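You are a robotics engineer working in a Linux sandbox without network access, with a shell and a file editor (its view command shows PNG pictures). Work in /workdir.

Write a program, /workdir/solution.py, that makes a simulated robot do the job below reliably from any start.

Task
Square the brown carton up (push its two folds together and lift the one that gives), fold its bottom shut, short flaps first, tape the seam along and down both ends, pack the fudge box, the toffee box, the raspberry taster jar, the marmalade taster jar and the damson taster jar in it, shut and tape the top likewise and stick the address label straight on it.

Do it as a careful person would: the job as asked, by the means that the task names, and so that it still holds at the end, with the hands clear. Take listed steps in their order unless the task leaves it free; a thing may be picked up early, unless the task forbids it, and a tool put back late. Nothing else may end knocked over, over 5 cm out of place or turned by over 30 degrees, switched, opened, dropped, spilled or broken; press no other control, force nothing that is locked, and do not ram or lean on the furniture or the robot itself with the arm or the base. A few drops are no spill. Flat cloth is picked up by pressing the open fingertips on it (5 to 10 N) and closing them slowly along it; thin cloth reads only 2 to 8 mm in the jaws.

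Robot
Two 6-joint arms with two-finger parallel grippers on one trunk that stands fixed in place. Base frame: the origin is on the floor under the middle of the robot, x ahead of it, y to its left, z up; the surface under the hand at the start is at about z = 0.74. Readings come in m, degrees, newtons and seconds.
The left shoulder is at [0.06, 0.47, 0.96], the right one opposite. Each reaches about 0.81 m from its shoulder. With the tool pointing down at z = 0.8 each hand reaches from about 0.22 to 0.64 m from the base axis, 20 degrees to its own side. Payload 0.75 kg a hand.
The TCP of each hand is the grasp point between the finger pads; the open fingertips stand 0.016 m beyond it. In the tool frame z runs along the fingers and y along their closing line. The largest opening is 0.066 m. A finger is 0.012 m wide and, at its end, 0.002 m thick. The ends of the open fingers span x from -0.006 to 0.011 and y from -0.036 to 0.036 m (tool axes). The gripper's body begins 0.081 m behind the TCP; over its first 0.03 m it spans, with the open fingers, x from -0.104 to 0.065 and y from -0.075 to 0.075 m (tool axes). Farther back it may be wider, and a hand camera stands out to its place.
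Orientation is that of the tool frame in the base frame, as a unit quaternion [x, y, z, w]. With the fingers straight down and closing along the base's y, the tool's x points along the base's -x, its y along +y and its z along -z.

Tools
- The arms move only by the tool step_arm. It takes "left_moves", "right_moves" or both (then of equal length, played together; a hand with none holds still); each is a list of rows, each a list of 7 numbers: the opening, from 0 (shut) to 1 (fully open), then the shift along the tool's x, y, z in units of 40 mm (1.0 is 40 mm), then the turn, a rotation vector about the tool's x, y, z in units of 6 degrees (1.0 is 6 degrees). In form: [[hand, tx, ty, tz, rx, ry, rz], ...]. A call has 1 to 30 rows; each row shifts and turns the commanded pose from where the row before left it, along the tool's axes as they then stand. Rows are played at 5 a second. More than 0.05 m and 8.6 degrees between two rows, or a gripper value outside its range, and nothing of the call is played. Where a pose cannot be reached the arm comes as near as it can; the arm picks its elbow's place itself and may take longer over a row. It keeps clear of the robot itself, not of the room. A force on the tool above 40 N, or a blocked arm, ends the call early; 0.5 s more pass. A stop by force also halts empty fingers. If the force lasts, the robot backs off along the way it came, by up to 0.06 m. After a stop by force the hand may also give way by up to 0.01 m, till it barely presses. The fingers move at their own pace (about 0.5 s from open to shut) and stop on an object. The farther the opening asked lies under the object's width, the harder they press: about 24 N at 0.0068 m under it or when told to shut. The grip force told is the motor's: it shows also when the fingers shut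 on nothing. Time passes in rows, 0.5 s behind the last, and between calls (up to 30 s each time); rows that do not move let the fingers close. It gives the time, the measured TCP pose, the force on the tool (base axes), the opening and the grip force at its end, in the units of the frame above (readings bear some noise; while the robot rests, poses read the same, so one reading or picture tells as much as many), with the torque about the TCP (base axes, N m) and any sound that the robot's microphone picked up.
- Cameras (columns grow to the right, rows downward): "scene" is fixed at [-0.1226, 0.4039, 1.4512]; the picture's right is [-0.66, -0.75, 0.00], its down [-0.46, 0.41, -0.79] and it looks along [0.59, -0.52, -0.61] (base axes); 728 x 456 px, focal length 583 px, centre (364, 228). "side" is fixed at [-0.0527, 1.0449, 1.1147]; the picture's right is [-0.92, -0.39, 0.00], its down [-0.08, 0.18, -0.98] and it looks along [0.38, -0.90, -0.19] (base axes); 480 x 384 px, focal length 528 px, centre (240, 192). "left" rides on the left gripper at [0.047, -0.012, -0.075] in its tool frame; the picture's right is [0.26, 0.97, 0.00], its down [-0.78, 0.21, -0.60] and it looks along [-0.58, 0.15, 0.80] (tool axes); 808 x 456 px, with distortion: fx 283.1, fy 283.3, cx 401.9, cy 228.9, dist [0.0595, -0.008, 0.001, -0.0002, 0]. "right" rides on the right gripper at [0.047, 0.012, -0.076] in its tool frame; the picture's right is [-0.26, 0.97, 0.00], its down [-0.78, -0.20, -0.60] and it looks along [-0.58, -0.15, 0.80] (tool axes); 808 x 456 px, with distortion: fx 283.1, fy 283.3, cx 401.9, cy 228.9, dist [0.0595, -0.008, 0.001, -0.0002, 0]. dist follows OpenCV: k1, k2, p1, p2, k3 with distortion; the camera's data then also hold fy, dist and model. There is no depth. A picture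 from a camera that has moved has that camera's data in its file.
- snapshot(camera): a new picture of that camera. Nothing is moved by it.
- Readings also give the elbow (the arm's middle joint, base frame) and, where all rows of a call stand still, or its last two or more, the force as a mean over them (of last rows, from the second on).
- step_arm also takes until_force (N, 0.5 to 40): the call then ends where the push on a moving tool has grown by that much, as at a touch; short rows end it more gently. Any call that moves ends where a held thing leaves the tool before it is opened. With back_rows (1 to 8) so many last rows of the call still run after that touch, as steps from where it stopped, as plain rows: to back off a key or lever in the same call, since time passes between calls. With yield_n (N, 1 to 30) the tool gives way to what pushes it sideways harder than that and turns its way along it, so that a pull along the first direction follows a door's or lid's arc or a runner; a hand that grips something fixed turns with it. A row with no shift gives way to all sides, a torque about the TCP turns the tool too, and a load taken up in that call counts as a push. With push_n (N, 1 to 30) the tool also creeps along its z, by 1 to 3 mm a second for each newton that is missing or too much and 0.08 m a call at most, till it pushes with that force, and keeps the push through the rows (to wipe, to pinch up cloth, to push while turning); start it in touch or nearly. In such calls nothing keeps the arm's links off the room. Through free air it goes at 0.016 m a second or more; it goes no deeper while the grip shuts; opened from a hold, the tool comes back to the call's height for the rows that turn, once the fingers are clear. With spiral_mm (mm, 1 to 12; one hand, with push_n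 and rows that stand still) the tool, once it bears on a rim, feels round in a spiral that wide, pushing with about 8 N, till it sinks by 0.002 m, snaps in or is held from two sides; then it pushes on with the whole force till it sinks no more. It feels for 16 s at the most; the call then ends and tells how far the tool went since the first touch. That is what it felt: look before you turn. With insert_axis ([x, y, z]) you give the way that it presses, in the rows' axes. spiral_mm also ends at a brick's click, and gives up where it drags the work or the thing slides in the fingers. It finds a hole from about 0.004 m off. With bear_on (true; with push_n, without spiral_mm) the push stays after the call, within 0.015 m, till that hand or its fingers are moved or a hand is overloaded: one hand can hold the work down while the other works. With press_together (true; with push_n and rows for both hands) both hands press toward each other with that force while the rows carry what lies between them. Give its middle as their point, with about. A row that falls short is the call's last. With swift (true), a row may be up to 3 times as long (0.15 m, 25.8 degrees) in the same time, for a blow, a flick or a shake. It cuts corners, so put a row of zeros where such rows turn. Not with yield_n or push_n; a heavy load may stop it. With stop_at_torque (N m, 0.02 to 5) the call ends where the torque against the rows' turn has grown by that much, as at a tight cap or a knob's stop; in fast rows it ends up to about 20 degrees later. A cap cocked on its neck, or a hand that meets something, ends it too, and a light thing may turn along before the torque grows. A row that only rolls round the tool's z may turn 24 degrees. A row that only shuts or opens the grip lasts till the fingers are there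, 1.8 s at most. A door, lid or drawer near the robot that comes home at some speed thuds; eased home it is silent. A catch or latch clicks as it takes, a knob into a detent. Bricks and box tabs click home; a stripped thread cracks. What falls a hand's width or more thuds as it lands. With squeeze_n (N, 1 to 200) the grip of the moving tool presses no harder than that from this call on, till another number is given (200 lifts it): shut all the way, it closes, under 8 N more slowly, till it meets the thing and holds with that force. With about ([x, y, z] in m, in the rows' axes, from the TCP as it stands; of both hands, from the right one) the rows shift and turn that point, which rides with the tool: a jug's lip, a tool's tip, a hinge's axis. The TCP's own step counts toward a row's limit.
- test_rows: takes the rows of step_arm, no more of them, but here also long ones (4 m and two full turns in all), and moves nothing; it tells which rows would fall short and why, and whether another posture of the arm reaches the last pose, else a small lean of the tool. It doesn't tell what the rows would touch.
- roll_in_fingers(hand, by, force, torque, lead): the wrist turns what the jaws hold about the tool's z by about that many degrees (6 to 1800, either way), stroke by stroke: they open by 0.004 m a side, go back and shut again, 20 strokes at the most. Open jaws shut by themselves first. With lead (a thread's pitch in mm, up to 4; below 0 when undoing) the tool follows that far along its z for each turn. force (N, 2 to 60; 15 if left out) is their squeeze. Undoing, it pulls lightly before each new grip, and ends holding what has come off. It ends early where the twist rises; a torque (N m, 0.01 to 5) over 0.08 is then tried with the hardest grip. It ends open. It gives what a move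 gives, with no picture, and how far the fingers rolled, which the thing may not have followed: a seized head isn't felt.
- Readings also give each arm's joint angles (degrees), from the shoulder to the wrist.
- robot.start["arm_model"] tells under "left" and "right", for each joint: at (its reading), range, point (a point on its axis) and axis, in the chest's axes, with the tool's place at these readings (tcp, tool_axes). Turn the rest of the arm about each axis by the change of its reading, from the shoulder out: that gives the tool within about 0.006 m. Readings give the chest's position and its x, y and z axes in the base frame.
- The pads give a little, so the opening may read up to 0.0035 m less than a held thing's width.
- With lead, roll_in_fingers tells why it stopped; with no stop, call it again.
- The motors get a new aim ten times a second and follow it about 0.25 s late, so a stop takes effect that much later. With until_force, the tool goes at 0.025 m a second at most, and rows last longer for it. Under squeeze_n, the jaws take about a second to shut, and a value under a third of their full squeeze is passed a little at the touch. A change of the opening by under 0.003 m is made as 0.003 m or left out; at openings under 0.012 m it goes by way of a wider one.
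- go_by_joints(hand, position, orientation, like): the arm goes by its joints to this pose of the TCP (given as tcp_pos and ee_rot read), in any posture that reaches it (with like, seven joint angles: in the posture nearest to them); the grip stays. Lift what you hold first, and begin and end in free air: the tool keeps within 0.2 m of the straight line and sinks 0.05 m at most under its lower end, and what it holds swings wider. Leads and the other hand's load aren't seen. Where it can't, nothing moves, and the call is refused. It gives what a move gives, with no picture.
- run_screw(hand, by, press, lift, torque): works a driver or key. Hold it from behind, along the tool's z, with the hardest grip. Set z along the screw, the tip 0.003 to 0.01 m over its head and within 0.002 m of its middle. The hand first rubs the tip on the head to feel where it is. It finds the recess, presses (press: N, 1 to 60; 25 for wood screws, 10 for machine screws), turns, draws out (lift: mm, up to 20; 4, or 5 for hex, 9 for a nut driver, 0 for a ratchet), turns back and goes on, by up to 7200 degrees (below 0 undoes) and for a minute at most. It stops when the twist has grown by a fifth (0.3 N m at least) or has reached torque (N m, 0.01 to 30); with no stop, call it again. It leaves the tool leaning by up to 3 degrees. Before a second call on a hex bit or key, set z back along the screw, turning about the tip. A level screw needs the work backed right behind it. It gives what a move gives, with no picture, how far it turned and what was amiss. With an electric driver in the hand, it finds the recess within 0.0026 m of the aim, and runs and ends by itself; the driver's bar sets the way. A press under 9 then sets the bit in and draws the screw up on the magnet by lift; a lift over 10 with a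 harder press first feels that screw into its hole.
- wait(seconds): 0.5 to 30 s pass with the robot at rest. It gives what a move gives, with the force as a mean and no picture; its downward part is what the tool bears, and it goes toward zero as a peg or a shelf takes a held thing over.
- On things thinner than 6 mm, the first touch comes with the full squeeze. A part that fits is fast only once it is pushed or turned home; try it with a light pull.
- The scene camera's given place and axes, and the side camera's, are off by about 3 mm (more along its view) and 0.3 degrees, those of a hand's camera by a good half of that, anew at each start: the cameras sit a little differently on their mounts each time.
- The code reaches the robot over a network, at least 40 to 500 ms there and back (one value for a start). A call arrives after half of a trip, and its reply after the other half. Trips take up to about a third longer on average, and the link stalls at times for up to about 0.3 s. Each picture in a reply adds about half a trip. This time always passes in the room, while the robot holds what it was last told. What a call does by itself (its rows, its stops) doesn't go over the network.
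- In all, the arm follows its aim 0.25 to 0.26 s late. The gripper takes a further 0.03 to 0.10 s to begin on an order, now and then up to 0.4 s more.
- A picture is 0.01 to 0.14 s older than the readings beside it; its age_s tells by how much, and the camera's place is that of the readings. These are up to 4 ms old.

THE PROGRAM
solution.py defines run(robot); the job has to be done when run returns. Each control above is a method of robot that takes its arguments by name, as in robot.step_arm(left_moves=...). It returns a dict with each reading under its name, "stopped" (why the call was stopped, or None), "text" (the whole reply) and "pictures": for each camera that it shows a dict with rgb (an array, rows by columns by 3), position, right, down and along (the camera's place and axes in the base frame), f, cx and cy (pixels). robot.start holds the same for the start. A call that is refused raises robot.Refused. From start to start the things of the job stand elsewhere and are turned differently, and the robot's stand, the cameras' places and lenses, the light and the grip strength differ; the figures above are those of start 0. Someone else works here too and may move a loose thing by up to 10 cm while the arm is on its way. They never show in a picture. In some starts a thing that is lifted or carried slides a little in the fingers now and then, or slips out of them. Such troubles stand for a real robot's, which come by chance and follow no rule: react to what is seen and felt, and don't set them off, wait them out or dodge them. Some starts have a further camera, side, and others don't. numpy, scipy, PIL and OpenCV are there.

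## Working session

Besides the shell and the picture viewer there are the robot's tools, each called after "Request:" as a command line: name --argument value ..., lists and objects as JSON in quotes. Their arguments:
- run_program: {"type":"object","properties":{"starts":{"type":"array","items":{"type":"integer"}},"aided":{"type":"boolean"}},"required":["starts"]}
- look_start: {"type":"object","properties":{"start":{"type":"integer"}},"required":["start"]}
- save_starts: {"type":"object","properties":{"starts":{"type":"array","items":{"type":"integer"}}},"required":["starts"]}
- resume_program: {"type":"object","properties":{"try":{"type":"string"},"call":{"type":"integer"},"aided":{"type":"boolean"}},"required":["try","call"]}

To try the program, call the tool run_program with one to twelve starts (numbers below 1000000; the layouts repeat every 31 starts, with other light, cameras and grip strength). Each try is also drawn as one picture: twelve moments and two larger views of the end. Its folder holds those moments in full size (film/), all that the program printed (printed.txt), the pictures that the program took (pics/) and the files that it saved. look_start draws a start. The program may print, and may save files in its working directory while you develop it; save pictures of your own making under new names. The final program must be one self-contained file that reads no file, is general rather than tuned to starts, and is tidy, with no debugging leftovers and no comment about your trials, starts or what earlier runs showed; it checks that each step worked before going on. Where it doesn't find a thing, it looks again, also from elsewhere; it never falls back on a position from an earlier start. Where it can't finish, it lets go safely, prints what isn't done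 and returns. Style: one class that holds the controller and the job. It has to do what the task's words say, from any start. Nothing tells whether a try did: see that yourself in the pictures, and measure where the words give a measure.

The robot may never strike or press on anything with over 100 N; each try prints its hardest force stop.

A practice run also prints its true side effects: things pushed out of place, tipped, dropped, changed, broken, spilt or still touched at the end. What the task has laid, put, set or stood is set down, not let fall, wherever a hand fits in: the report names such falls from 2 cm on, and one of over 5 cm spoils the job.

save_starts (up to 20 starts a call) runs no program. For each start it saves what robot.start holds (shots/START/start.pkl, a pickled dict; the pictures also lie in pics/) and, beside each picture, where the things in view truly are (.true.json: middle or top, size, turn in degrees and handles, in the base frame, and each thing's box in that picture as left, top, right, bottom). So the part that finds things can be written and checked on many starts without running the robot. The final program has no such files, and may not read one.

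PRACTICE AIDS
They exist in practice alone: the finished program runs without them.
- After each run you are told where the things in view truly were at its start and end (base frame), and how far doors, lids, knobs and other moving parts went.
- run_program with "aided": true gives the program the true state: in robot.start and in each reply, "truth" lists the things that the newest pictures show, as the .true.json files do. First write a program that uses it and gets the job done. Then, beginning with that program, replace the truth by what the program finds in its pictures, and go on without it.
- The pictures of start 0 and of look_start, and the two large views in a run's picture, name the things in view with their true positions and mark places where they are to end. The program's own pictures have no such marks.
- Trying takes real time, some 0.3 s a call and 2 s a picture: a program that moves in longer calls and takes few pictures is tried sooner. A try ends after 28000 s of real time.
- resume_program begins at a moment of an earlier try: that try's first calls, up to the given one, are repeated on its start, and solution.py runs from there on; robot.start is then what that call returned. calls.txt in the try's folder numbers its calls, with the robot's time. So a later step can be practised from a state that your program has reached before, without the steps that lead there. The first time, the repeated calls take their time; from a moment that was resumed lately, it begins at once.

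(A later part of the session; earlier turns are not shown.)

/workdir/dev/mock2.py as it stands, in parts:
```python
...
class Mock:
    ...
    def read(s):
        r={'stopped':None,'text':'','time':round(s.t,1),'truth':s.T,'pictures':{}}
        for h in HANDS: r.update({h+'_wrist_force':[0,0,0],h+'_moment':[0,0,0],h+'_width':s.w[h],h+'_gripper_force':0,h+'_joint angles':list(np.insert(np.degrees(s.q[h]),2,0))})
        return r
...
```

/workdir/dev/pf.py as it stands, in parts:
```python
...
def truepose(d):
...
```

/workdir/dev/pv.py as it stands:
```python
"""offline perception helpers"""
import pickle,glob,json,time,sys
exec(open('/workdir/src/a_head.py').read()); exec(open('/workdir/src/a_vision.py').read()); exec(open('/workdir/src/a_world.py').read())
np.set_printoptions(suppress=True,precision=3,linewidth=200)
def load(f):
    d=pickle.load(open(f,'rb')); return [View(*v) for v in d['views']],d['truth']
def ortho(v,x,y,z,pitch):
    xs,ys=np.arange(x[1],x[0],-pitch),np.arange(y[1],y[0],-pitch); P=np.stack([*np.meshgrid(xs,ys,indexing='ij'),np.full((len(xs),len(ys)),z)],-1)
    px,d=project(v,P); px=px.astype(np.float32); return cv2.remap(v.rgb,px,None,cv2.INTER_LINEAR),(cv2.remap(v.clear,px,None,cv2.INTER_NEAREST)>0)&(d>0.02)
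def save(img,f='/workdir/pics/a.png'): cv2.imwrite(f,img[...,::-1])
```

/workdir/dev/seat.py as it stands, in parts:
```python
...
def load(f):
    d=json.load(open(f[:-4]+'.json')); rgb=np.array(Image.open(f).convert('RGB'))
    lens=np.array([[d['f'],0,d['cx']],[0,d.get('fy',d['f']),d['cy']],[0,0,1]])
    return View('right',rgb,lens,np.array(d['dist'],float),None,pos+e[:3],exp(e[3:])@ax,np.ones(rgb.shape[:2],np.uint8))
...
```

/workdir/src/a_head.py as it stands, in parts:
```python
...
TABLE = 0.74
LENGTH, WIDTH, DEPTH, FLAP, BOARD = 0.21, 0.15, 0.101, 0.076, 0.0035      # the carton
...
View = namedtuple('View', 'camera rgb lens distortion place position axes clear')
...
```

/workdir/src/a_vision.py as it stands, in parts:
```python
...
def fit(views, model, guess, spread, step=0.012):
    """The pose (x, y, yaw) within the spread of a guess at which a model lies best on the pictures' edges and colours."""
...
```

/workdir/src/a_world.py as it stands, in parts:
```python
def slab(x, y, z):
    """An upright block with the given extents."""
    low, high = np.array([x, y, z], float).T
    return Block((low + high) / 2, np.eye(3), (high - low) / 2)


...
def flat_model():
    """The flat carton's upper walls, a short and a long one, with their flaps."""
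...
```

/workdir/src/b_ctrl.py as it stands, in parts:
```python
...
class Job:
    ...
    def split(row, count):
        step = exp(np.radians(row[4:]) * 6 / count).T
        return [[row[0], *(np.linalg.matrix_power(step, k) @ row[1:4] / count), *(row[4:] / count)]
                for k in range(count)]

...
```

```bash
cd /workdir && cat src/d_goods.py; sed -n '1,/def tool/p' src/e_carton.py; cat dev/pf.py; grep -E "WARN find carton|shift \[" runs/071_start20/log.txt runs/071_start24/log.txt runs/071_start6/log.txt runs/071_start12/log.txt | cut -c1-170
```

```text
    # ---------------------------------------------------------------- picking things up and setting them down

    @staticmethod
    def upright_aim(point, heading, tilt, grip):
        """Fingertips at a point with the jaws level; the tool leans toward its camera by the tilt."""
        R = turn(Z, heading) @ frame(-Z, x=-X) @ turn(Y, -tilt)
        return Aim(point - R @ [0.003, 0, TIP], R, grip)

    @staticmethod
    def finger_aim(hand, point, least=0, push=(0, 0, 0), grip=0.0):
        """Fingertips at a point, the tool leaning toward its shoulder by the least tilt, or as the reach needs."""
        out = unit((point - shoulder(hand)) * [1, 1, 0])
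        frames = [frame(out * sin(tilt) - Z * cos(tilt), x=-out - Z) for tilt in range(least, 61, 3)]
        aims = [Aim(point - R @ [0.003, 0, TIP], R, grip, push) for R in frames]
        return max(aims, key=lambda a: min(leeway(inverse(hand, a.p, a.R)), 12) - a.R[2, 2])

    @staticmethod
    def above(hand, aim, up):
        """Higher up, and leant toward the hand's shoulder as far as the reach needs."""
        axis = np.cross(Z, aim.p - shoulder(hand))
        aims = (shifted(aim, Z * up, R=turn(axis, -tilt) @ aim.R) for tilt in range(0, 40, 2))
        return next((a for a in aims if leeway(inverse(hand, a.p, a.R)) >= 4), shifted(aim, Z * up))

    @staticmethod
    def hover(aim):
        """Drawn back from an aim so that the hand's camera sees the place between the open fingers."""
        return shifted(aim, Z * 0.03 - aim.R[:, 2] * 0.045, grip=1.0)

    def ease(self, hand, aims, blocks):
        """How comfortably a hand takes the aims among the blocks, up to 1; below zero it cannot."""
        qs = [inverse(hand, aim.p, aim.R) for aim in aims]
        slack = min(map(leeway, qs))
        if slack < 2:
            return -1.0
        return min(slack / 15, 1.0, *((self.clearance(hand, q, aim.grip, blocks) - 0.002) / 0.012 for q, aim in zip(qs, aims)))

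    def grip_point(self, name, place):
        return np.r_[place, TABLE + self.underlay(name, place) + GOODS[name].size[2] - HOLD]

    def grasp(self, hand, name, place, yaw, tilts, blocks=None):
        """The easiest way for a hand to hold a thing that stands there."""
        good, now, options = GOODS[name], self.aim[hand].R, []
        for tilt, heading in itertools.product(tilts, range(-180, 180, 15) if good is JAR else (yaw, yaw + 180)):
            aim = self.upright_aim(self.grip_point(name, place), heading, tilt, 1.0)
            ease = self.ease(hand, [aim, shifted(aim, Z * 0.035), shifted(aim, Z * 0.07), self.hover(aim)], blocks or self.obstacles('table', name))
            options.append(Grasp(ease - 0.02 * np.linalg.norm(log(now.T @ aim.R)) - abs(tilt) / 400, hand, aim, heading, tilt))
        return max(options, key=lambda option: option.ease)

    def slot(self, name):
        return GOODS[name].slots[sum(GOODS[other] is GOODS[name] for other in self.packed)]

    def packing_grasp(self, name, place, yaw):
        """The easiest grasp with which a thing can go from there into the open carton."""
        blocks = self.obstacles('table', name)
        if self.keep_out:
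            blocks += [moved(block, PACKING, 0, 0.008) for block in carton_model(UPRIGHT, FLARED).blocks]
        return max((self.grasp(h, name, place, yaw, [self.slot(name).tilt], blocks) for h in HANDS), key=lambda grasp: grasp.ease)

    def free_at(self, name, places, yaw, margin, blocks):
        """Whether a thing at each of the places would be that far from all the blocks."""
        good = GOODS[name]
        ends = np.outer(np.linspace(-0.5, 0.5, 3), turn(Z, yaw)[:, 0]) * (good.size[0] - good.size[1])
        points = np.c_[places, np.full(len(places), TABLE + 0.005)][:, None] + ends
        return gap(points.reshape(-1, 3), blocks).reshape(-1, 3).min(1) > good.size[1] * (0.5 if good is JAR else 0.62) + margin

    def in_the_way(self, name):
        place, yaw = self.places[name]
        return bool(self.keep_out) and not self.free_at(name, place[None], yaw, -0.004, self.keep_out)[0]

    def spots(self, name, hand, yaw, margin):
        """Places for a thing near the hand, on bare table or on the flat carton, the handiest first."""
        spots = GRID[::2, ::2][self.room[::2, ::2] > GOODS[name].size[0] / 2 + 0.02][:, :2]
        reach = np.linalg.norm(spots - shoulder(hand)[:2], axis=1)
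        good = self.free_at(name, spots, yaw, margin, self.blocks['carton']) | self.on_flat(spots, 0.06)
        good &= self.free_at(name, spots, yaw, margin, self.obstacles('table', 'carton', name)) & (reach < 0.72) & (reach > 0.24)
        cost = np.linalg.norm(spots - self.places[name][0], axis=1) + np.maximum(reach - 0.45, 0) * 1.5
        return spots[good][np.argsort(cost[good])]

    def worth(self, name, place, yaw):
        """4 where a thing can wait to be packed, 3 where the left hand, which has more room, can take it,
        2 where the right hand can, and 1 where that can at least touch it."""
        off = not self.keep_out or self.free_at(name, place[None], yaw, 0.008, self.keep_out)[0]
        if off and self.packing_grasp(name, place, yaw).ease > 0.45:
            return 4
        near = np.linalg.norm(place - shoulder('right')[:2]) < 0.68
        return next((worth for worth, h in zip((3, 2), HANDS) if self.grasp(h, name, place, yaw, TILTS).ease > 0.35), int(near))

    def close_in(self, name, hand, tilt):
        """Looks at a thing from above, then from just over it; gives the aim for taking it, unless it has been moved."""
        grasp = self.grasp(hand, name, *self.places[name], [tilt])
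        self.check(grasp.ease > 0, f'the {name} cannot be taken where it is')
        aim = grasp.aim
        for near in (False, True):
            self.travel(**{hand: self.hover(aim)})
            if near:
                self.move(0.1, **{hand: shifted(aim, Z * 0.03)})
                self.settle(hand, within=0.003)
            if self.locate(name, hand, from_here=True) > (0.008 if near else 0.015):
                return None
            place, yaw = self.places[name]
            askew = 0 if GOODS[name] is JAR else (yaw - grasp.heading + 90) % 180 - 90
            aim = self.upright_aim(self.grip_point(name, place), grasp.heading + askew, tilt, 1.0)
        return aim

    def pick(self, name, hand, tilt):
        aim = next(filter(None, (self.close_in(name, hand, tilt) for _ in range(4))), None)
        self.check(aim, f'the {name} does not stay where it is')
        if np.linalg.norm(self.aim[hand].p - aim.p) > 0.05:
            self.travel(**{hand: self.hover(aim)})
        self.move(0.06, **{hand: shifted(aim, Z * 0.022)})
        self.move(0.06, **{hand: aim})
        self.settle(hand, within=0.002)
        self.follow({hand: [aim._replace(grip=0.0)] * 6}, squeeze_n=GOODS[name].squeeze)
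        self.check_hold(hand, name)
        thing = self.blocks[name][0]
        self.load[hand] = (shell(*np.outer(thing.half, [-1, 1])) @ thing.R.T + thing.centre - aim.p) @ aim.R
        self.held[hand], self.taken_from[hand] = name, aim._replace(grip=0.0)
        self.move(0.1, **{hand: shifted(self.aim[hand], Z * 0.07)})
        self.check_hold(hand, name)
        self.mark('picked')

    def check_hold(self, hand, name):
        self.check(abs(self.width(hand) - GOODS[name].size[1]) < 0.006, f'the {name} is not in the fingers')

    def put(self, hand, aim, approach):
        """Sets down what the hand holds, by way of the aims given, and goes back the same way."""
        self.travel(**{hand: approach[0]})
        self.settle(hand, within=0.003)
        self.check_hold(hand, self.held[hand])
        self.move(0.08, **{hand: [*approach[1:], shifted(aim, Z * 0.012)]})
        self.settle(hand, within=0.002)
        self.move(0.04, hold=1, **{hand: aim})
        self.check_hold(hand, self.held[hand])
        self.mark('set')
        opening = min(1.0, self.width(hand) / SPAN + 0.17)
        self.let_go(hand, opening)
        self.move(0.1, **{hand: [a._replace(grip=opening) for a in (shifted(aim, -aim.R[:, 2] * 0.02), *approach[::-1])]})

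    def let_go(self, hand, opening):
        self.grip(hand, opening, squeeze_n=200)
        self.held[hand], self.load[hand], self.contact[hand] = None, np.empty((0, 3)), Z * TIP

    def carry(self, name, worth):
        """Takes a thing to a spot of that worth; tells whether there was a way to."""
        for hand in HANDS:
            ease, _, _, _, tilt = self.grasp(hand, name, *self.places[name], TILTS)
            for yaw in (0, 45, 90, -45)[:(ease > 0.1) * (1 if GOODS[name] is JAR else 4)]:
                spots = self.spots(name, hand, yaw, 0.03 if worth == 4 else 0.015)
                if worth == 4 and self.keep_out:
                    spots = spots[self.free_at(name, spots, yaw, 0.008, self.keep_out)]
                for spot in spots[:40 if worth == 4 else None]:
                    down = self.grasp(hand, name, spot, yaw, [tilt])
                    if down.ease > 0.4 and self.worth(name, spot, yaw) >= worth:
                        self.pick(name, hand, tilt)
                        self.put(hand, down.aim._replace(grip=0.0), [shifted(down.aim, Z * 0.07, grip=0.0)])
                        self.record(name, spot, yaw)
                        return True
        return False

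    def drag_aims(self, name, hand, goal):
        """The easiest way for a fingertip on a box to take it to the goal: its ease and its aims."""
        (start, yaw), (length, _, height) = self.places[name], GOODS[name].size
        along = turn(Z, yaw)[:2, 0]
        end = along * (length / 2 - 0.017) * np.sign(along @ (goal - start))
        ways = [[self.finger_aim(hand, np.r_[start + end * off + (goal - start) * t, TABLE + height], tilt) for t in np.linspace(0, 1, 4)]
                for off in (0, 1) for tilt in (0, 24, 39)]
        return max(((min(0.5, self.ease(hand, [self.hover(aims[0]), *aims], self.obstacles('table', name))), aims) for aims in ways),
                   key=lambda option: option[0])

    def drag(self, name, worth):
        """Draws a box to a spot of that worth under a fingertip; tells whether there was a way to."""
        (place, yaw), blocks = self.places[name], self.obstacles('table', name)
        if GOODS[name] is JAR or self.on_flat(place):
            return False
        options = [(np.linalg.norm(spot - place), h, spot) for h in HANDS for spot in self.spots(name, h, yaw, 0.008)]
        for far, hand, spot in sorted(options, key=lambda option: option[0]):
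            if (0.015 < far < 0.25 and self.free_at(name, np.linspace(place, spot, 12)[2:], yaw, -0.002, blocks).all()
                    and self.worth(name, spot, yaw) >= worth and self.drag_aims(name, hand, spot)[0] > 0):
                break
        else:
            return False
        self.travel(**{hand: self.hover(self.drag_aims(name, hand, spot)[1][0])})
        if self.locate(name, hand, from_here=True) < 0.01:
            aims = self.drag_aims(name, hand, spot)[1]
            self.travel(**{hand: shifted(aims[0], Z * 0.03)})
            self.settle(hand, within=0.003)
            self.move(0.05, **{hand: [aims[0], *(aim._replace(push=-Z * 6) for aim in aims), aims[-1]]})
            self.move(**{hand: [shifted(aims[-1], Z * 0.02), self.hover(aims[-1])]})
            self.record(name, spot, yaw)
            self.locate(name, hand, from_here=True)
        return True

    def arrange(self, amiss):
        """Moves things until none is amiss, or none of those that are can be moved."""
        for _ in range(16):
            names = sorted(filter(amiss, self.unpacked()), key=lambda name: self.places[name][0][0] - self.places[name][0][1])
            now = {name: min(3, self.worth(name, *self.places[name])) for name in names}
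            try:
                if not any(shift(name, worth) for worth in (4, 3, 2, 1) for shift in (self.carry, self.drag) for name in names if worth > now[name]):
                    return
            except Mishap as mishap:
                self.recover(mishap)

    def unpacked(self):
        return [name for name in GOODS if name not in self.packed]

    def hard_to_pack(self, name):
        return self.in_the_way(name) or self.packing_grasp(name, *self.places[name]).ease < 0.25

    # ---------------------------------------------------------------- squaring the carton up

    def choose_workplace(self):
        """The carton is squared up and turned as far to the left as it takes to keep the right hand off the gun."""
        def room(left):
            self.turning = PACKING + [0, left]
            self.squaring = self.turning - [0, WIDTH / 2]
            poses = self.fold_aims(2, apart=0.014, flat=(self.squaring, 0)), self.clamp_aims(np.r_[self.turning, TUBE_GRIP], 0, 90, apart=0.03)
            return min(0.6, self.ease('right', [pose['right'] for pose in poses], self.blocks['tape gun']))
        room(max(np.arange(0, 0.135, 0.01), key=room))
        self.workplace = slab((0, 0.51), (-1, self.turning[1] + 0.37), (TABLE, 1))

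    def clear_workplace(self):
        """Takes the goods off the place where the carton is worked on, and off its way there."""
        place, yaw = self.places['carton']
        way = [moved(BULK['carton'][0], place + (self.squaring - place) * t, yaw * (1 - t)) for t in np.linspace(0.3, 1, 4)]
        self.keep_out = [self.workplace, *way]
        self.arrange(self.in_the_way)
        self.check(not any(map(self.in_the_way, GOODS)), 'there is no room to work on the carton')

    def press_aims(self, t, height, force=0.0, grip=0.0):
        """A fingertip of each hand on the flat carton, so far along its way to where it is squared up."""
        place, yaw = self.places['carton']
        middle, along = np.r_[place + (self.squaring - place) * t, TABLE + height], turn(Z, yaw * (1 - t)) @ Y
        return {h: self.finger_aim(h, middle + along * spread, 0, -Z * force, grip) for h, spread in zip(HANDS, self.spread)}

    def choose_spread(self):
        """Sets the fingertips on the flat carton as far apart as the things round it allow."""
        def ease(spread):
            self.spread = spread
            poses = [self.press_aims(t, 0.008) for t in (0, 0.5, 1)] + [self.press_aims(t, 0.1, grip=1.0) for t in (0, 1)]
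            return min(0.6, *(self.ease(h, [pose[h] for pose in poses], self.obstacles('table', 'carton')) for h in HANDS))
        self.spread = max(((0.13, -0.13), (0.15, -0.1), (0.11, -0.15), (0.16, -0.07)), key=ease)

    def slide_flat(self):
        for _ in range(5):
            self.clear_workplace()
            self.choose_spread()
            self.travel(**self.press_aims(0, 0.1, grip=1.0))
            if self.locate('carton', *HANDS, from_here=True) > 0.015:
                continue
            place, yaw = self.places['carton']
            if np.linalg.norm(place - self.squaring) > 0.012 or abs(yaw) > 3:
                self.move(**self.press_aims(0, 0.03))
                self.sweep(0.08, [self.press_aims(0, 0.008), self.press_aims(0, 0.008, 7)], hold=1)
                self.sweep(0.08, [self.press_aims(t, 0.008, 7) for t in (0.33, 0.67, 1)], hold=1)
                self.sweep(0.15, [self.press_aims(1, 0.008), self.press_aims(1, 0.03), self.press_aims(1, 0.1, grip=1.0)])
                self.record('carton', self.squaring, 0)
                self.locate('carton', *HANDS, from_here=True)
                place, yaw = self.places['carton']
            if np.linalg.norm(place - self.squaring) < 0.015 and abs(yaw) < 4:
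                return
        raise Mishap('the flat carton does not come to its place')

    def fold_aims(self, opened, force=0.0, apart=0.0, up=0.0, flat=None):
        """One edge of each hand's shut fingertips on a fold of the carton, which is opened by so many degrees.

        The right fold rises until its wall stands; from there on, the left one does."""
        right, left = min(opened, 84), max(0, opened - 84)
        folds = {'left': LENGTH * np.array([0, cos(left), sin(left)]), 'right': WIDTH * np.array([0, -cos(right), sin(right)])}
        tools = {'left': (frame([0, -sin(45), -cos(45)], x=-X), [0.003, -0.002, TIP]),
                 'right': (frame([0, sin(38), -cos(38)], x=-Y), [-0.004, 0, TIP])}
        place, yaw = flat or self.places['carton']
        R, line, aims = turn(Z, yaw), unit(folds['left'] - folds['right']), {}
        down = {'left': np.interp(opened, [50, 84], [0.25, 0]), 'right': np.interp(opened, [2, 12], [0.25, 0])}
        for h, (axes, edge) in tools.items():
            point = folds[h] + [0, (WIDTH - LENGTH) / 2 + SIDE[h] * apart, TABLE + BOARD + up + self.level[h]] - axes @ edge
            aims[h] = Aim(np.r_[place, 0] + R @ point, R @ axes, 0.0, -force * (SIDE[h] * R @ line + down[h] * Z))
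        return aims

    def bend(self, first, last, force):
        self.sweep(0.07, [self.fold_aims(angle, force(angle)) for angle in np.linspace(first, last, 2 + int(abs(last - first) / 5))])

    def open_flat(self):
        """Pushes the folds together, lifts the one that gives, and bends the creases well past square."""
        def force(angle):
            return np.interp(angle, [2, 15, 50, 90], [17, 15, 10, 7])
        self.level = dict.fromkeys(HANDS, 0.0)
        self.travel(**self.fold_aims(2, apart=0.014, up=0.04))
        self.settle(*HANDS, within=0.003)
        down = self.fold_aims(2, apart=0.014, up=-0.005)
        self.sweep(0.04, [down, {h: aim._replace(push=-Z * 3) for h, aim in down.items()}], hold=1)
        tips = np.array([[x, y, TIP] for x in (-0.004, 0.01) for y in (-0.002, 0.002)])
        self.level = {h: np.clip(min(self.point(h, tip)[2] for tip in tips) - TABLE, -0.005, 0.005) for h in HANDS}
        self.mark('touched')
        self.sweep(0.03, [self.fold_aims(2, apart=0.014), self.fold_aims(2, apart=-0.002), self.fold_aims(2, 17)], hold=1)
        self.mark('pushed')
        self.bend(2, 12, force)
        self.bend(12, 50, force)
        self.mark('half')
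        if abs(np.linalg.norm(self.point('left', Z * TIP) - self.point('right', Z * TIP)) - 0.328) > 0.018:
            self.bend(50, 2, lambda angle: 8)
            self.move(0.05, **self.fold_aims(2, apart=0.02, up=0.01))
            raise Mishap('the carton did not open')
        self.bend(50, 84, force)
        self.bend(84, 132, force)
        self.move(hold=8, **self.fold_aims(132, 7))
        self.mark('bent')
        self.bend(132, 90, lambda angle: np.interp(angle, [90, 132], [2, 6]))
        self.move(0.05, **self.fold_aims(76, apart=0.02, up=0.003))
        self.move(**self.fold_aims(76, apart=0.06, up=0.03))
        place, yaw = self.places['carton']
        self.record_tube(place + turn(Z, yaw)[:2, 1] * WIDTH * (0.5 - cos(82)), yaw, 82)
        self.mark('tube')

    def record_tube(self, place, yaw, opened):
        self.places['tube'], self.opened = (place, yaw), opened
        self.blocks['carton'] = [moved(block, place, yaw, 0.006) for block in tube_model(opened).blocks]

    def locate_tube(self):
        place, yaw = self.places['tube']
        found, views = self.find('carton', tube_model(self.opened), np.r_[place, TABLE + 0.1], yaw, 15, HANDS)
        for _ in range(2):
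            self.opened = likeliest(views, tube_model, range(50, 112, 2), found)
            found = fit(views, tube_model(self.opened), (*found.place, found.yaw), (0.008, 0.025, 3), 0.005)
        self.record_tube(found.place, found.yaw, self.opened)

    def stand_up(self):
        """Clamps the tube by its short walls, which squares it, and stands it on its top flaps."""
        self.locate_tube()
        place, yaw = self.places['tube']
        middle = np.r_[place + turn(Z, yaw)[:2, 1] * WIDTH / 2 * cos(self.opened), TUBE_GRIP]
        aloft, slant = np.r_[self.turning, 0.925], 0.04 * abs(cos(self.opened))
        down = np.r_[self.turning, UPSIDE_DOWN - DEPTH / 2] + X * (TUBE_GRIP - TABLE - WIDTH / 2 - BOARD)
        self.travel(**self.clamp_aims(middle + Z * 0.02, yaw, 90, apart=0.03 + slant))
        self.sweep(0.05, [self.clamp_aims(middle, yaw, 90, apart=0.02 + slant), self.clamp_aims(middle, yaw, 90)])
        self.move(hold=1, **self.clamp_aims(middle, yaw, 90, force=10))
        self.check_clamp()
        self.mark('tube clamped')
        self.sweep(0.08, [self.clamp_aims(aloft, 0, pitch, force=10) for pitch in (90, 120, 150, 180)])
        self.check_clamp()
        self.move(0.08, **self.clamp_aims(down + Z * 0.015, 0, 180, force=10))
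        self.move(0.04, hold=1, **self.clamp_aims(down, 0, 180, force=10))
        self.sweep(0.05, [self.clamp_aims(down, 0, 180), self.clamp_aims(down, 0, 180, apart=0.04)])
        self.record_carton(np.r_[self.turning, UPSIDE_DOWN], 0, **dict.fromkeys(FLAPS, 0))
        self.mark('stood')

    def check_clamp(self):
        span = np.linalg.norm(self.point('left', Z * TIP) - self.point('right', Z * TIP))
        self.check(abs(span - LENGTH - 2 * BOARD) < 0.016, 'the carton is not between the hands')

    def clamp_aims(self, centre, yaw, pitch, leans=(0, 0), apart=0.0, force=0.0):
        """Open fingertips on both short walls; at pitch 0 they are level and the hand cameras face down."""
        aims, along = {}, turn(Z, yaw) @ Y
        for h, lean in zip(HANDS, leans):
            s = SIDE[h]
            R = turn(Z, yaw) @ turn(Y, pitch) @ turn(X, s * lean) @ frame(-s * Y, x=-Z)
            tips = centre + s * along * (LENGTH / 2 + BOARD + apart + 0.007 * abs(sin(lean)))
            aims[h] = Aim(tips - R @ [0.003, 0, TIP], R, 1.0, -s * along * force)
        return aims

    def on_carton(self, along, across, up):
        """A point given from the middle of the carton's rim: along the seam, across it and up."""
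        return self.rim + turn(Z, self.yaw) @ [across, along, up]

    def tool(self, tilt_across, tilt_along, heading):
"""refit a saved find: pf.py [-d] files"""
exec(open('/workdir/dev/pv.py').read())
def thaw(v):
    if isinstance(v,tuple) and len(v)==3 and isinstance(v[0],str) and v[0]=='@': return globals()[v[1]](*[thaw(x) for x in v[2]])
    if isinstance(v,list): return [thaw(x) for x in v]
    return v
def overlay(V,m,F,W=520):
    out=[]
    for v in V:
        P,w=samples(m,0.008); P0=P; P=placed(P,np.array([[*F.place,math.radians(F.yaw)]]))[0]
        ok=in_sight(P0,spin(2,-math.radians(F.yaw))@(v.position-[*F.place,0]),m.blocks); px,d=project(v,P)
        im=(v.rgb*(0.6+0.4*v.clear[...,None])).astype(np.uint8)
        for p in px[ok&(d>0.03)]: cv2.circle(im,tuple(int(x) for x in p),1,(0,255,255),-1)
        out.append(cv2.resize(im,(W,int(W*456/808)),interpolation=cv2.INTER_AREA))
    return np.hstack(out)
def truepose(d):
    T,n,k,sh=d['truth'],d['name'],d['kind'],d['shift']
    if k=='standing':
        t=T.get('brown carton inside'); return t and (np.array(t['top'][:2])+sh,t['yaw']%180-90)
    t=T.get({'tape gun':'red tape gun','label':'address label','carton':'brown carton'}.get(n,n))
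    if not t: return None
    c,y=np.array(t['centre'][:2])+sh,t['yaw']
    if n in('label','carton'): y=y%180-90
    return (c-turn(Z,y)[:2,1]*0.075 if k=='flat' else c),y
if __name__=='__main__':
    rows=[]
    for f in [a for a in sys.argv[1:] if a[0]!='-']:
        d=pickle.load(open(f,'rb')); V=[View(*v) for v in d['views']]; m=thaw(d['model']); t,y,tu=d['guess']
        F=fit(V,m,(*t[:2],y),(0.11,0.11,tu)); tr=truepose(d)
        print(f[-28:],d['name'],d['kind'],F.place,round(F.yaw,1),np.round(F[2:],2),tr and ((F.place-tr[0])*1000).round(),tr and round(F.yaw-tr[1],1),[np.round(fit([v],m,(*F.place,F.yaw),(0,0,0),0)[2::2],2) for v in V])
        if '-d' in sys.argv: rows.append(overlay(V,m,F))
    if rows: w=max(r.shape[1] for r in rows); save(np.vstack([np.pad(r,((0,0),(0,w-r.shape[1]),(0,0))) for r in rows]))
runs/071_start20/log.txt:37 48s shift [-7,8] [[2,1],[5,1],[0,-3],[-1,-2],[0,0]]
runs/071_start20/log.txt:88 154s WARN find carton flat moved[96,5] q[0.14 0.83 0.85] err[101,2] 3.0
runs/071_start20/log.txt:96 169s WARN find carton flat moved[113,0] q[0.13 0.94 0.91] err[99,-4] 1.7
runs/071_start20/log.txt:196 339s WARN find carton flat moved[100,2] q[0.14 0.96 0.89] err[100,2] 1.9
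runs/071_start20/log.txt:204 353s WARN find carton flat moved[112,2] q[0.1  0.96 0.91] err[105,1] 3.4
runs/071_start24/log.txt:37 34s shift [-2,1] [[-2,0],[-1,1],[1,0],[0,0],[0,-1]]
runs/071_start24/log.txt:151 205s WARN find carton flat moved[77,1] q[0.12 0.99 0.82] err[77,0] 0.1
runs/071_start6/log.txt:37 44s shift [5,3] [[3,1],[4,0],[0,-2],[-1,0],[0,0]]
runs/071_start12/log.txt:37 31s shift [-5,-1] [[0,0],[0,-1],[1,0],[0,-1],[0,0]]
```

```bash
cd /workdir && export OMP_NUM_THREADS=1 OPENBLAS_NUM_THREADS=1; cat dev/pv.py; python3 dev/pf.py -d runs/071_start20/find0088.views runs/071_start20/find0196.views runs/071_start24/find0151.views
```

```text
"""offline perception helpers"""
import pickle,glob,json,time,sys
exec(open('/workdir/src/a_head.py').read()); exec(open('/workdir/src/a_vision.py').read()); exec(open('/workdir/src/a_world.py').read())
np.set_printoptions(suppress=True,precision=3,linewidth=200)
def load(f):
    d=pickle.load(open(f,'rb')); return [View(*v) for v in d['views']],d['truth']
def ortho(v,x,y,z,pitch):
    xs,ys=np.arange(x[1],x[0],-pitch),np.arange(y[1],y[0],-pitch); P=np.stack([*np.meshgrid(xs,ys,indexing='ij'),np.full((len(xs),len(ys)),z)],-1)
    px,d=project(v,P); px=px.astype(np.float32); return cv2.remap(v.rgb,px,None,cv2.INTER_LINEAR),(cv2.remap(v.clear,px,None,cv2.INTER_NEAREST)>0)&(d>0.02)
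def save(img,f='/workdir/pics/a.png'): cv2.imwrite(f,img[...,::-1])
s/071_start20/find0088.views carton flat [0.564 0.02 ] 3.0 [0.14 0.83 0.85] [101.   2.] 3.0 [array([0.1 , 0.31]), array([0.11, 0.27]), array([0.17, 0.26])]
s/071_start20/find0196.views carton flat [0.484 0.011] 2.9 [0.14 0.96 0.89] [100.   2.] 1.9 [array([0.15, 0.34]), array([0.11, 0.3 ]), array([0.15, 0.25])]
s/071_start24/find0151.views carton flat [ 0.447 -0.074] 1.1 [0.12 0.99 0.82] [77.  0.] 0.1 [array([0.09, 0.31]), array([0.11, 0.23]), array([0.13, 0.27])]
```

View /workdir/pics/a.png

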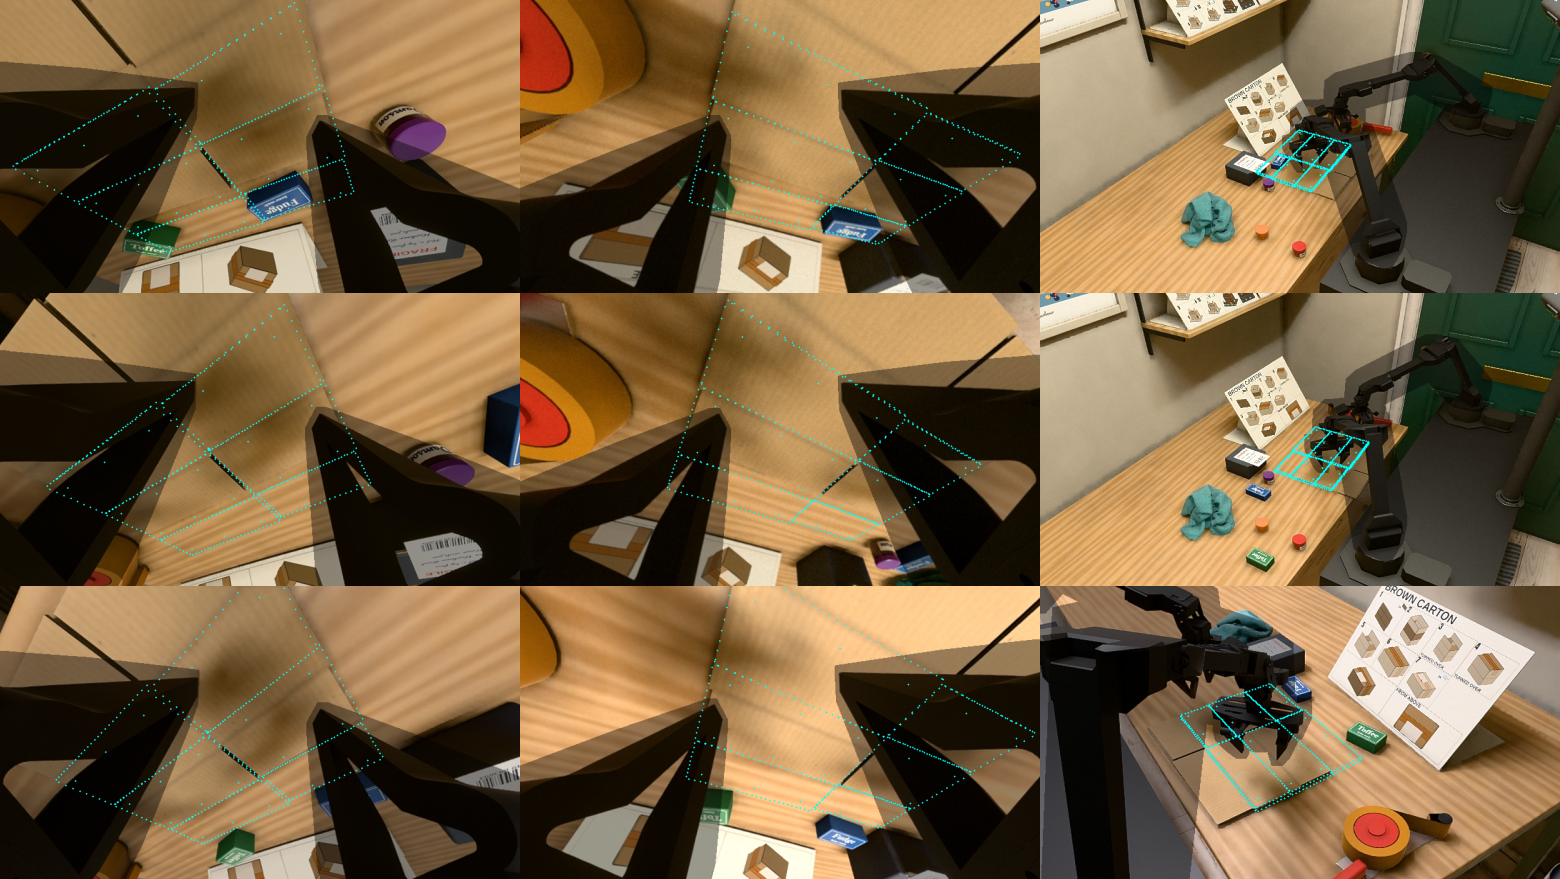

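```bash
cd /workdir && export OMP_NUM_THREADS=1 OPENBLAS_NUM_THREADS=1; cat > /tmp/flat1.py <<'E'
import sys; sys.argv=['x']
exec(open('/workdir/dev/pf.py').read().split("if __name__")[0])
files=[]
for f in sorted(glob.glob('/workdir/runs/0[67]*/find*.views')):
    d=pickle.load(open(f,'rb'))
    if d['kind']=='flat' and truepose(d): files.append(f)
print(len(files))
def slots_model(rep):
    half=(LENGTH+WIDTH)/2; fold=half-WIDTH; reach=DEPTH/2+FLAP
    blocks=[slab((-reach+0.004,reach-0.004),(fold,half),(TABLE,TABLE+0.009)),slab((-reach,reach),(-half,fold),(TABLE,TABLE+0.012))]
    blocks+=[slab(sorted((s*DEPTH/2,s*(reach-0.004))),(fold-0.001,fold+0.003),(TABLE+0.0119,TABLE+0.012)) for s in(-1,1)]*rep
    return flat_model()._replace(blocks=blocks)
M={'old':flat_model(),'r1':slots_model(1),'r3':slots_model(3)}
for f in files:
    d=pickle.load(open(f,'rb')); V=[View(*v) for v in d['views']]; t,y,tu=d['guess']; tr=truepose(d); o=f[14:-6]
    for k,m in M.items():
        F=fit(V,m,(*t[:2],y),(0.11,0.11,tu)); T=fit(V,m,(*tr[0],tr[1]),(0.012,0.012,3),0.006)
        o+=f" | {k} e{np.round((F.place-tr[0])*1000).astype(int)} {F.edges:.2f}/{T.edges:.2f}"
    print(o,flush=True)
E
time python3 /tmp/flat1.py
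```

```text
36
064_start0/find0097 | old e[-1  0] 0.20/0.20 | r1 e[ 1 -1] 0.24/0.24 | r3 e[-1  0] 0.26/0.26
064_start0/find0105 | old e[0 1] 0.17/0.16 | r1 e[0 0] 0.23/0.22 | r3 e[-1  0] 0.26/0.26
064_start0/find0688 | old e[0 1] 0.17/0.17 | r1 e[ 0 -1] 0.23/0.23 | r3 e[1 0] 0.25/0.25
065_start0/find0098 | old e[ 1 -1] 0.19/0.19 | r1 e[-1  1] 0.23/0.23 | r3 e[-1  0] 0.25/0.25
065_start0/find0106 | old e[ 0 -1] 0.16/0.16 | r1 e[ 0 -1] 0.22/0.22 | r3 e[0 0] 0.25/0.25
065_start0/find0111 | old e[1 0] 0.19/0.19 | r1 e[ 0 -1] 0.24/0.24 | r3 e[ 0 -1] 0.26/0.26
066_start0/find0099 | old e[-1 -1] 0.20/0.20 | r1 e[-1  1] 0.24/0.24 | r3 e[-1  0] 0.26/0.26
066_start0/find0107 | old e[-2  3] 0.16/0.16 | r1 e[1 0] 0.22/0.22 | r3 e[1 0] 0.26/0.26
066_start0/find0112 | old e[1 1] 0.18/0.18 | r1 e[0 0] 0.23/0.23 | r3 e[0 1] 0.26/0.26
066_start24/find0116 | old e[-5 -3] 0.20/0.20 | r1 e[-3  1] 0.23/0.23 | r3 e[-3  2] 0.27/0.27
066_start24/find0124 | old e[1 1] 0.16/0.16 | r1 e[0 0] 0.21/0.21 | r3 e[0 0] 0.26/0.26
066_start24/find0134 | old e[ 1 -1] 0.23/0.23 | r1 e[ 1 -1] 0.27/0.26 | r3 e[ 1 -1] 0.31/0.31
066_start24/find0147 | old e[ 2 -2] 0.24/0.24 | r1 e[ 1 -3] 0.27/0.27 | r3 e[ 1 -2] 0.31/0.31
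066_start24/find0312 | old e[-2 -1] 0.17/0.17 | r1 e[-1  0] 0.23/0.23 | r3 e[-1  0] 0.25/0.25
066_start24/find0338 | old e[ 2 -2] 0.22/0.22 | r1 e[ 1 -1] 0.27/0.27 | r3 e[ 1 -1] 0.31/0.31
066_start24/find0343 | old e[-3  0] 0.14/0.14 | r1 e[-3  0] 0.22/0.22 | r3 e[-3  0] 0.24/0.24
066_start24/find0351 | old e[-3 -1] 0.15/0.15 | r1 e[-2  1] 0.21/0.21 | r3 e[-1  1] 0.26/0.26
066_start24/find0377 | old e[ 2 -2] 0.22/0.22 | r1 e[ 1 -2] 0.27/0.27 | r3 e[ 0 -2] 0.31/0.31
066_start24/find0382 | old e[-3 -2] 0.17/0.16 | r1 e[-3  0] 0.21/0.21 | r3 e[-2  0] 0.23/0.23
066_start24/find0390 | old e[-3 -1] 0.14/0.14 | r1 e[-2  0] 0.20/0.20 | r3 e[-2  1] 0.25/0.25
071_start12/find0116 | old e[-1 -2] 0.18/0.18 | r1 e[ 3 -2] 0.24/0.24 | r3 e[ 4 -3] 0.29/0.29
071_start12/find0124 | old e[ 4 -3] 0.14/0.14 | r1 e[ 5 -2] 0.22/0.22 | r3 e[ 5 -1] 0.28/0.28
071_start12/find0208 | old e[ 4 -2] 0.16/0.16 | r1 e[ 4 -1] 0.23/0.23 | r3 e[ 3 -1] 0.28/0.28
071_start20/find0088 | old e[101   2] 0.14/0.17 | r1 e[25 -1] 0.20/0.24 | r3 e[ 4 -2] 0.26/0.26
071_start20/find0096 | old e[99 -4] 0.13/0.18 | r1 e[ 3 -2] 0.23/0.23 | r3 e[ 3 -2] 0.25/0.25
071_start20/find0196 | old e[100   2] 0.14/0.16 | r1 e[99  2] 0.10/0.20 | r3 e[ 3 -2] 0.24/0.24
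071_start20/find0204 | old e[105   1] 0.10/0.19 | r1 e[ 4 -2] 0.26/0.26 | r3 e[ 4 -2] 0.28/0.28
071_start24/find0120 | old e[-3 -1] 0.20/0.20 | r1 e[0 0] 0.26/0.26 | r3 e[0 0] 0.29/0.29
071_start24/find0133 | old e[1 0] 0.23/0.23 | r1 e[1 0] 0.28/0.29 | r3 e[0 0] 0.31/0.31
071_start24/find0143 | old e[ 1 -2] 0.23/0.23 | r1 e[ 1 -1] 0.29/0.29 | r3 e[ 1 -1] 0.32/0.31
071_start24/find0151 | old e[77  0] 0.12/0.15 | r1 e[1 0] 0.21/0.21 | r3 e[1 0] 0.24/0.24
071_start6/find0119 | old e[ 5 -2] 0.24/0.24 | r1 e[ 5 -2] 0.33/0.33 | r3 e[ 5 -2] 0.34/0.34
071_start6/find0127 | old e[2 0] 0.18/0.18 | r1 e[ 3 -3] 0.28/0.28 | r3 e[ 3 -3] 0.31/0.30
071_start6/find0132 | old e[ 2 -1] 0.18/0.18 | r1 e[ 2 -3] 0.29/0.29 | r3 e[ 2 -2] 0.30/0.31
071_start6/find0140 | old e[ 3 -3] 0.18/0.18 | r1 e[ 3 -3] 0.27/0.27 | r3 e[ 3 -3] 0.30/0.30
071_start6/find0158 | old e[ 2 -3] 0.18/0.18 | r1 e[ 3 -3] 0.28/0.28 | r3 e[ 3 -3] 0.30/0.31
real	6m9.700s
user	5m56.612s
sys	0m17.895s
```

```bash
cd /workdir && export OMP_NUM_THREADS=1 OPENBLAS_NUM_THREADS=1; grep -n "" runs/071_start24/log.txt | sed -n '18,48p' | cut -c1-150; ls runs/071_start24/find01*.views | xargs -n1 basename | tr '\n' ' '
```

```text
18:97 133s find marmalade  moved[0,0] q[0.43 0.99 1.  ] err[0,-2] 0.0
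19:105 144s picked l[403,104,837] b[-1,-3,2] w42.9 r[349,-502,1055] b[1,1,-1] | w=2 c[429,-97,742] y-80 t0 
20:113 155s set l[356,456,773] b[-4,2,-4] w42.6 r[349,-502,1055] b[1,1,-1] | w=2 c[429,-97,742] y-80 t0 
21:115 159s carried mar 4 [40,10] [35,46]
22:120 163s find carton flat moved[-3,-5] q[0.2  0.99 0.69] err[-3,-1] 1.4
23:133 181s find carton flat moved[14,-11] q[0.23 1.   1.29] err[1,0] 0.5
24:143 192s find carton flat moved[0,-2] q[0.23 1.   1.24] err[1,-2] 0.3
25:151 205s WARN find carton flat moved[77,1] q[0.12 0.99 0.82] err[77,0] 0.1
26:155 212s find toffee bo  moved[2,0] q[0.42 0.81 1.37] err[0,1] 0.6
27:162 221s find toffee bo  moved[5,-6] q[0.43 0.78 1.38] err[0,1] -0.7
28:162 221s dragged tof 4 [62,-21] [57,-21]
29:166 227s find fudge box  moved[2,0] q[0.38 0.98 0.77] err[0,0] -0.7
30:177 242s find fudge box  moved[54,122] q[0.47 0.96 0.75] err[0,0] -0.7
31:177 242s dragged fud 2 [60,4] [60,4]
32:181 247s find fudge box  moved[0,0] q[0.4  0.98 0.72] err[0,0] -1.2
33:192 262s find fudge box  moved[54,121] q[0.47 0.97 0.75] err[1,0] -1.0
34:192 262s dragged fud 2 [60,4] [60,4]
35:196 267s find fudge box  moved[0,1] q[0.41 0.99 0.71] err[1,1] -0.7
36:202 277s WARN find fudge box  moved[32,99] q[0.36 0.88 0.41] err[6,11] 2.9
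37:202 277s dragged fud 2 [60,4] [58,3]
38:210 287s WARN find fudge box  moved[4,-8] q[0.2  0.48 0.84] err[4,-8] -6.6
39:224 307s WARN find fudge box  moved[8,-16] q[0.21 0.48 0.75] err[5,-8] -6.2
40:224 307s dragged fud 3 [58,3] [47,21]
41:228 312s WARN find fudge box  moved[12,-19] q[0.28 0.5  0.62] err[12,-19] -0.1
42:234 317s WARN find fudge box  moved[14,-20] q[0.32 0.5  0.6 ] err[14,-20] 0.6
43:240 328s WARN recover set the fudge box is not in the fingers
44:249 335s WARN find fudge box  moved[10,-12] q[0.3  0.5  0.64] err[12,-17] -0.1
45:256 342s WARN find fudge box  moved[9,-6] q[0.29 0.5  0.62] err[9,-6] -1.1
46:259 349s WARN recover set the fudge box is not in the fingers
47:268 357s WARN find fudge box  moved[9,-8] q[0.32 0.5  0.87] err[12,-16] -0.1
48:275 363s WARN find fudge box  moved[13,-22] q[0.23 0.5  0.75] err[13,-22] 0.9
find0120.views find0133.views find0143.views find0151.views find0155.views find0162.views find0166.views find0177.views find0181.views find0192.views find0196.views 
```

```bash
cd /workdir && export OMP_NUM_THREADS=1 OPENBLAS_NUM_THREADS=1; python3 dev/pf.py -d runs/071_start24/find0166.views runs/071_start24/find0202.views | cut -c1-200; sed -n '166,178p' runs/071_start24/calls.txt | cut -c1-150; ls runs/071_start24 | grep -v views | head -20; python3 dev/lay.py 2>&1 | tail -3; cat dev/lay.py | head -30
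```

```text
s/071_start24/find0166.views fudge box  [0.604 0.042] -94.7 [0.38 0.98 0.77] [0. 0.] -180.7 [array([0.32, 0.71]), array([0.47, 0.06])]
s/071_start24/find0202.views fudge box  [0.582 0.039] -78.1 [0.36 0.88 0.41] [ 6. 11.] -177.1 [array([0.33, 0.41]), array([0., 0.])]
166 227.5 s snapshot
167 230.0 s step_arm
168 231.1 s step_arm
169 236.4 s step_arm
170 237.7 s step_arm
171 238.5 s step_arm
172 238.7 s snapshot
173 238.9 s snapshot
174 241.1 s step_arm
175 242.0 s step_arm
176 242.2 s snapshot
177 242.5 s snapshot
178 246.2 s step_arm
1.ck
calls.txt
film
film.png
first.pkl
log.txt
pics
printed.txt
solution.py
    return _nx.concatenate(arrs, 0, dtype=dtype, casting=casting)
           ~~~~~~~~~~~~~~~^^^^^^^^^^^^^^^^^^^^^^^^^^^^^^^^^^^^^^^
ValueError: need at least one array to concatenate
exec(open('/workdir/dev/pv.py').read())
LL=pickle.load(open('/workdir/dev/layouts.pkl','rb')); out=[]
def px(p): return np.int32(np.c_[(0.55-p[:,1])*330,(0.8-p[:,0])*330])
for i in map(int,sys.argv[1:]):
    im=np.full((215,380,3),255,np.uint8)
    for h in HANDS:
        for r in (0.58,): cv2.circle(im,tuple(px(shoulder(h)[None])[0].tolist()),int(r*330),(200,200,255))
    for n,(c,y) in LL[i].items():
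        n=n.replace('flat ','')
        for b in BULK[n]:
            b=moved(b,c,y); P=b.centre+(np.array([[1,1,0],[1,-1,0],[-1,-1,0],[-1,1,0]])*b.half)@b.R.T
            cv2.polylines(im,[px(P)],True,{'fud':(0,0,255),'tof':(0,150,0),'tap':(255,0,0),'car':(150,100,0),'lab':(0,0,0)}.get(n[:3],(200,0,200)))
    cv2.rectangle(im,*[tuple(p) for p in px(np.array([[0.497,0.105],[0.243,-0.255]])).tolist()],(190,190,190))
    cv2.putText(im,str(i),(3,15),0,0.6,(0,0,0)); out.append(im)
while len(out)%4: out.append(out[0]*0+255)
save(np.vstack([np.hstack(out[k:k+4]) for k in range(0,len(out),4)]))
```

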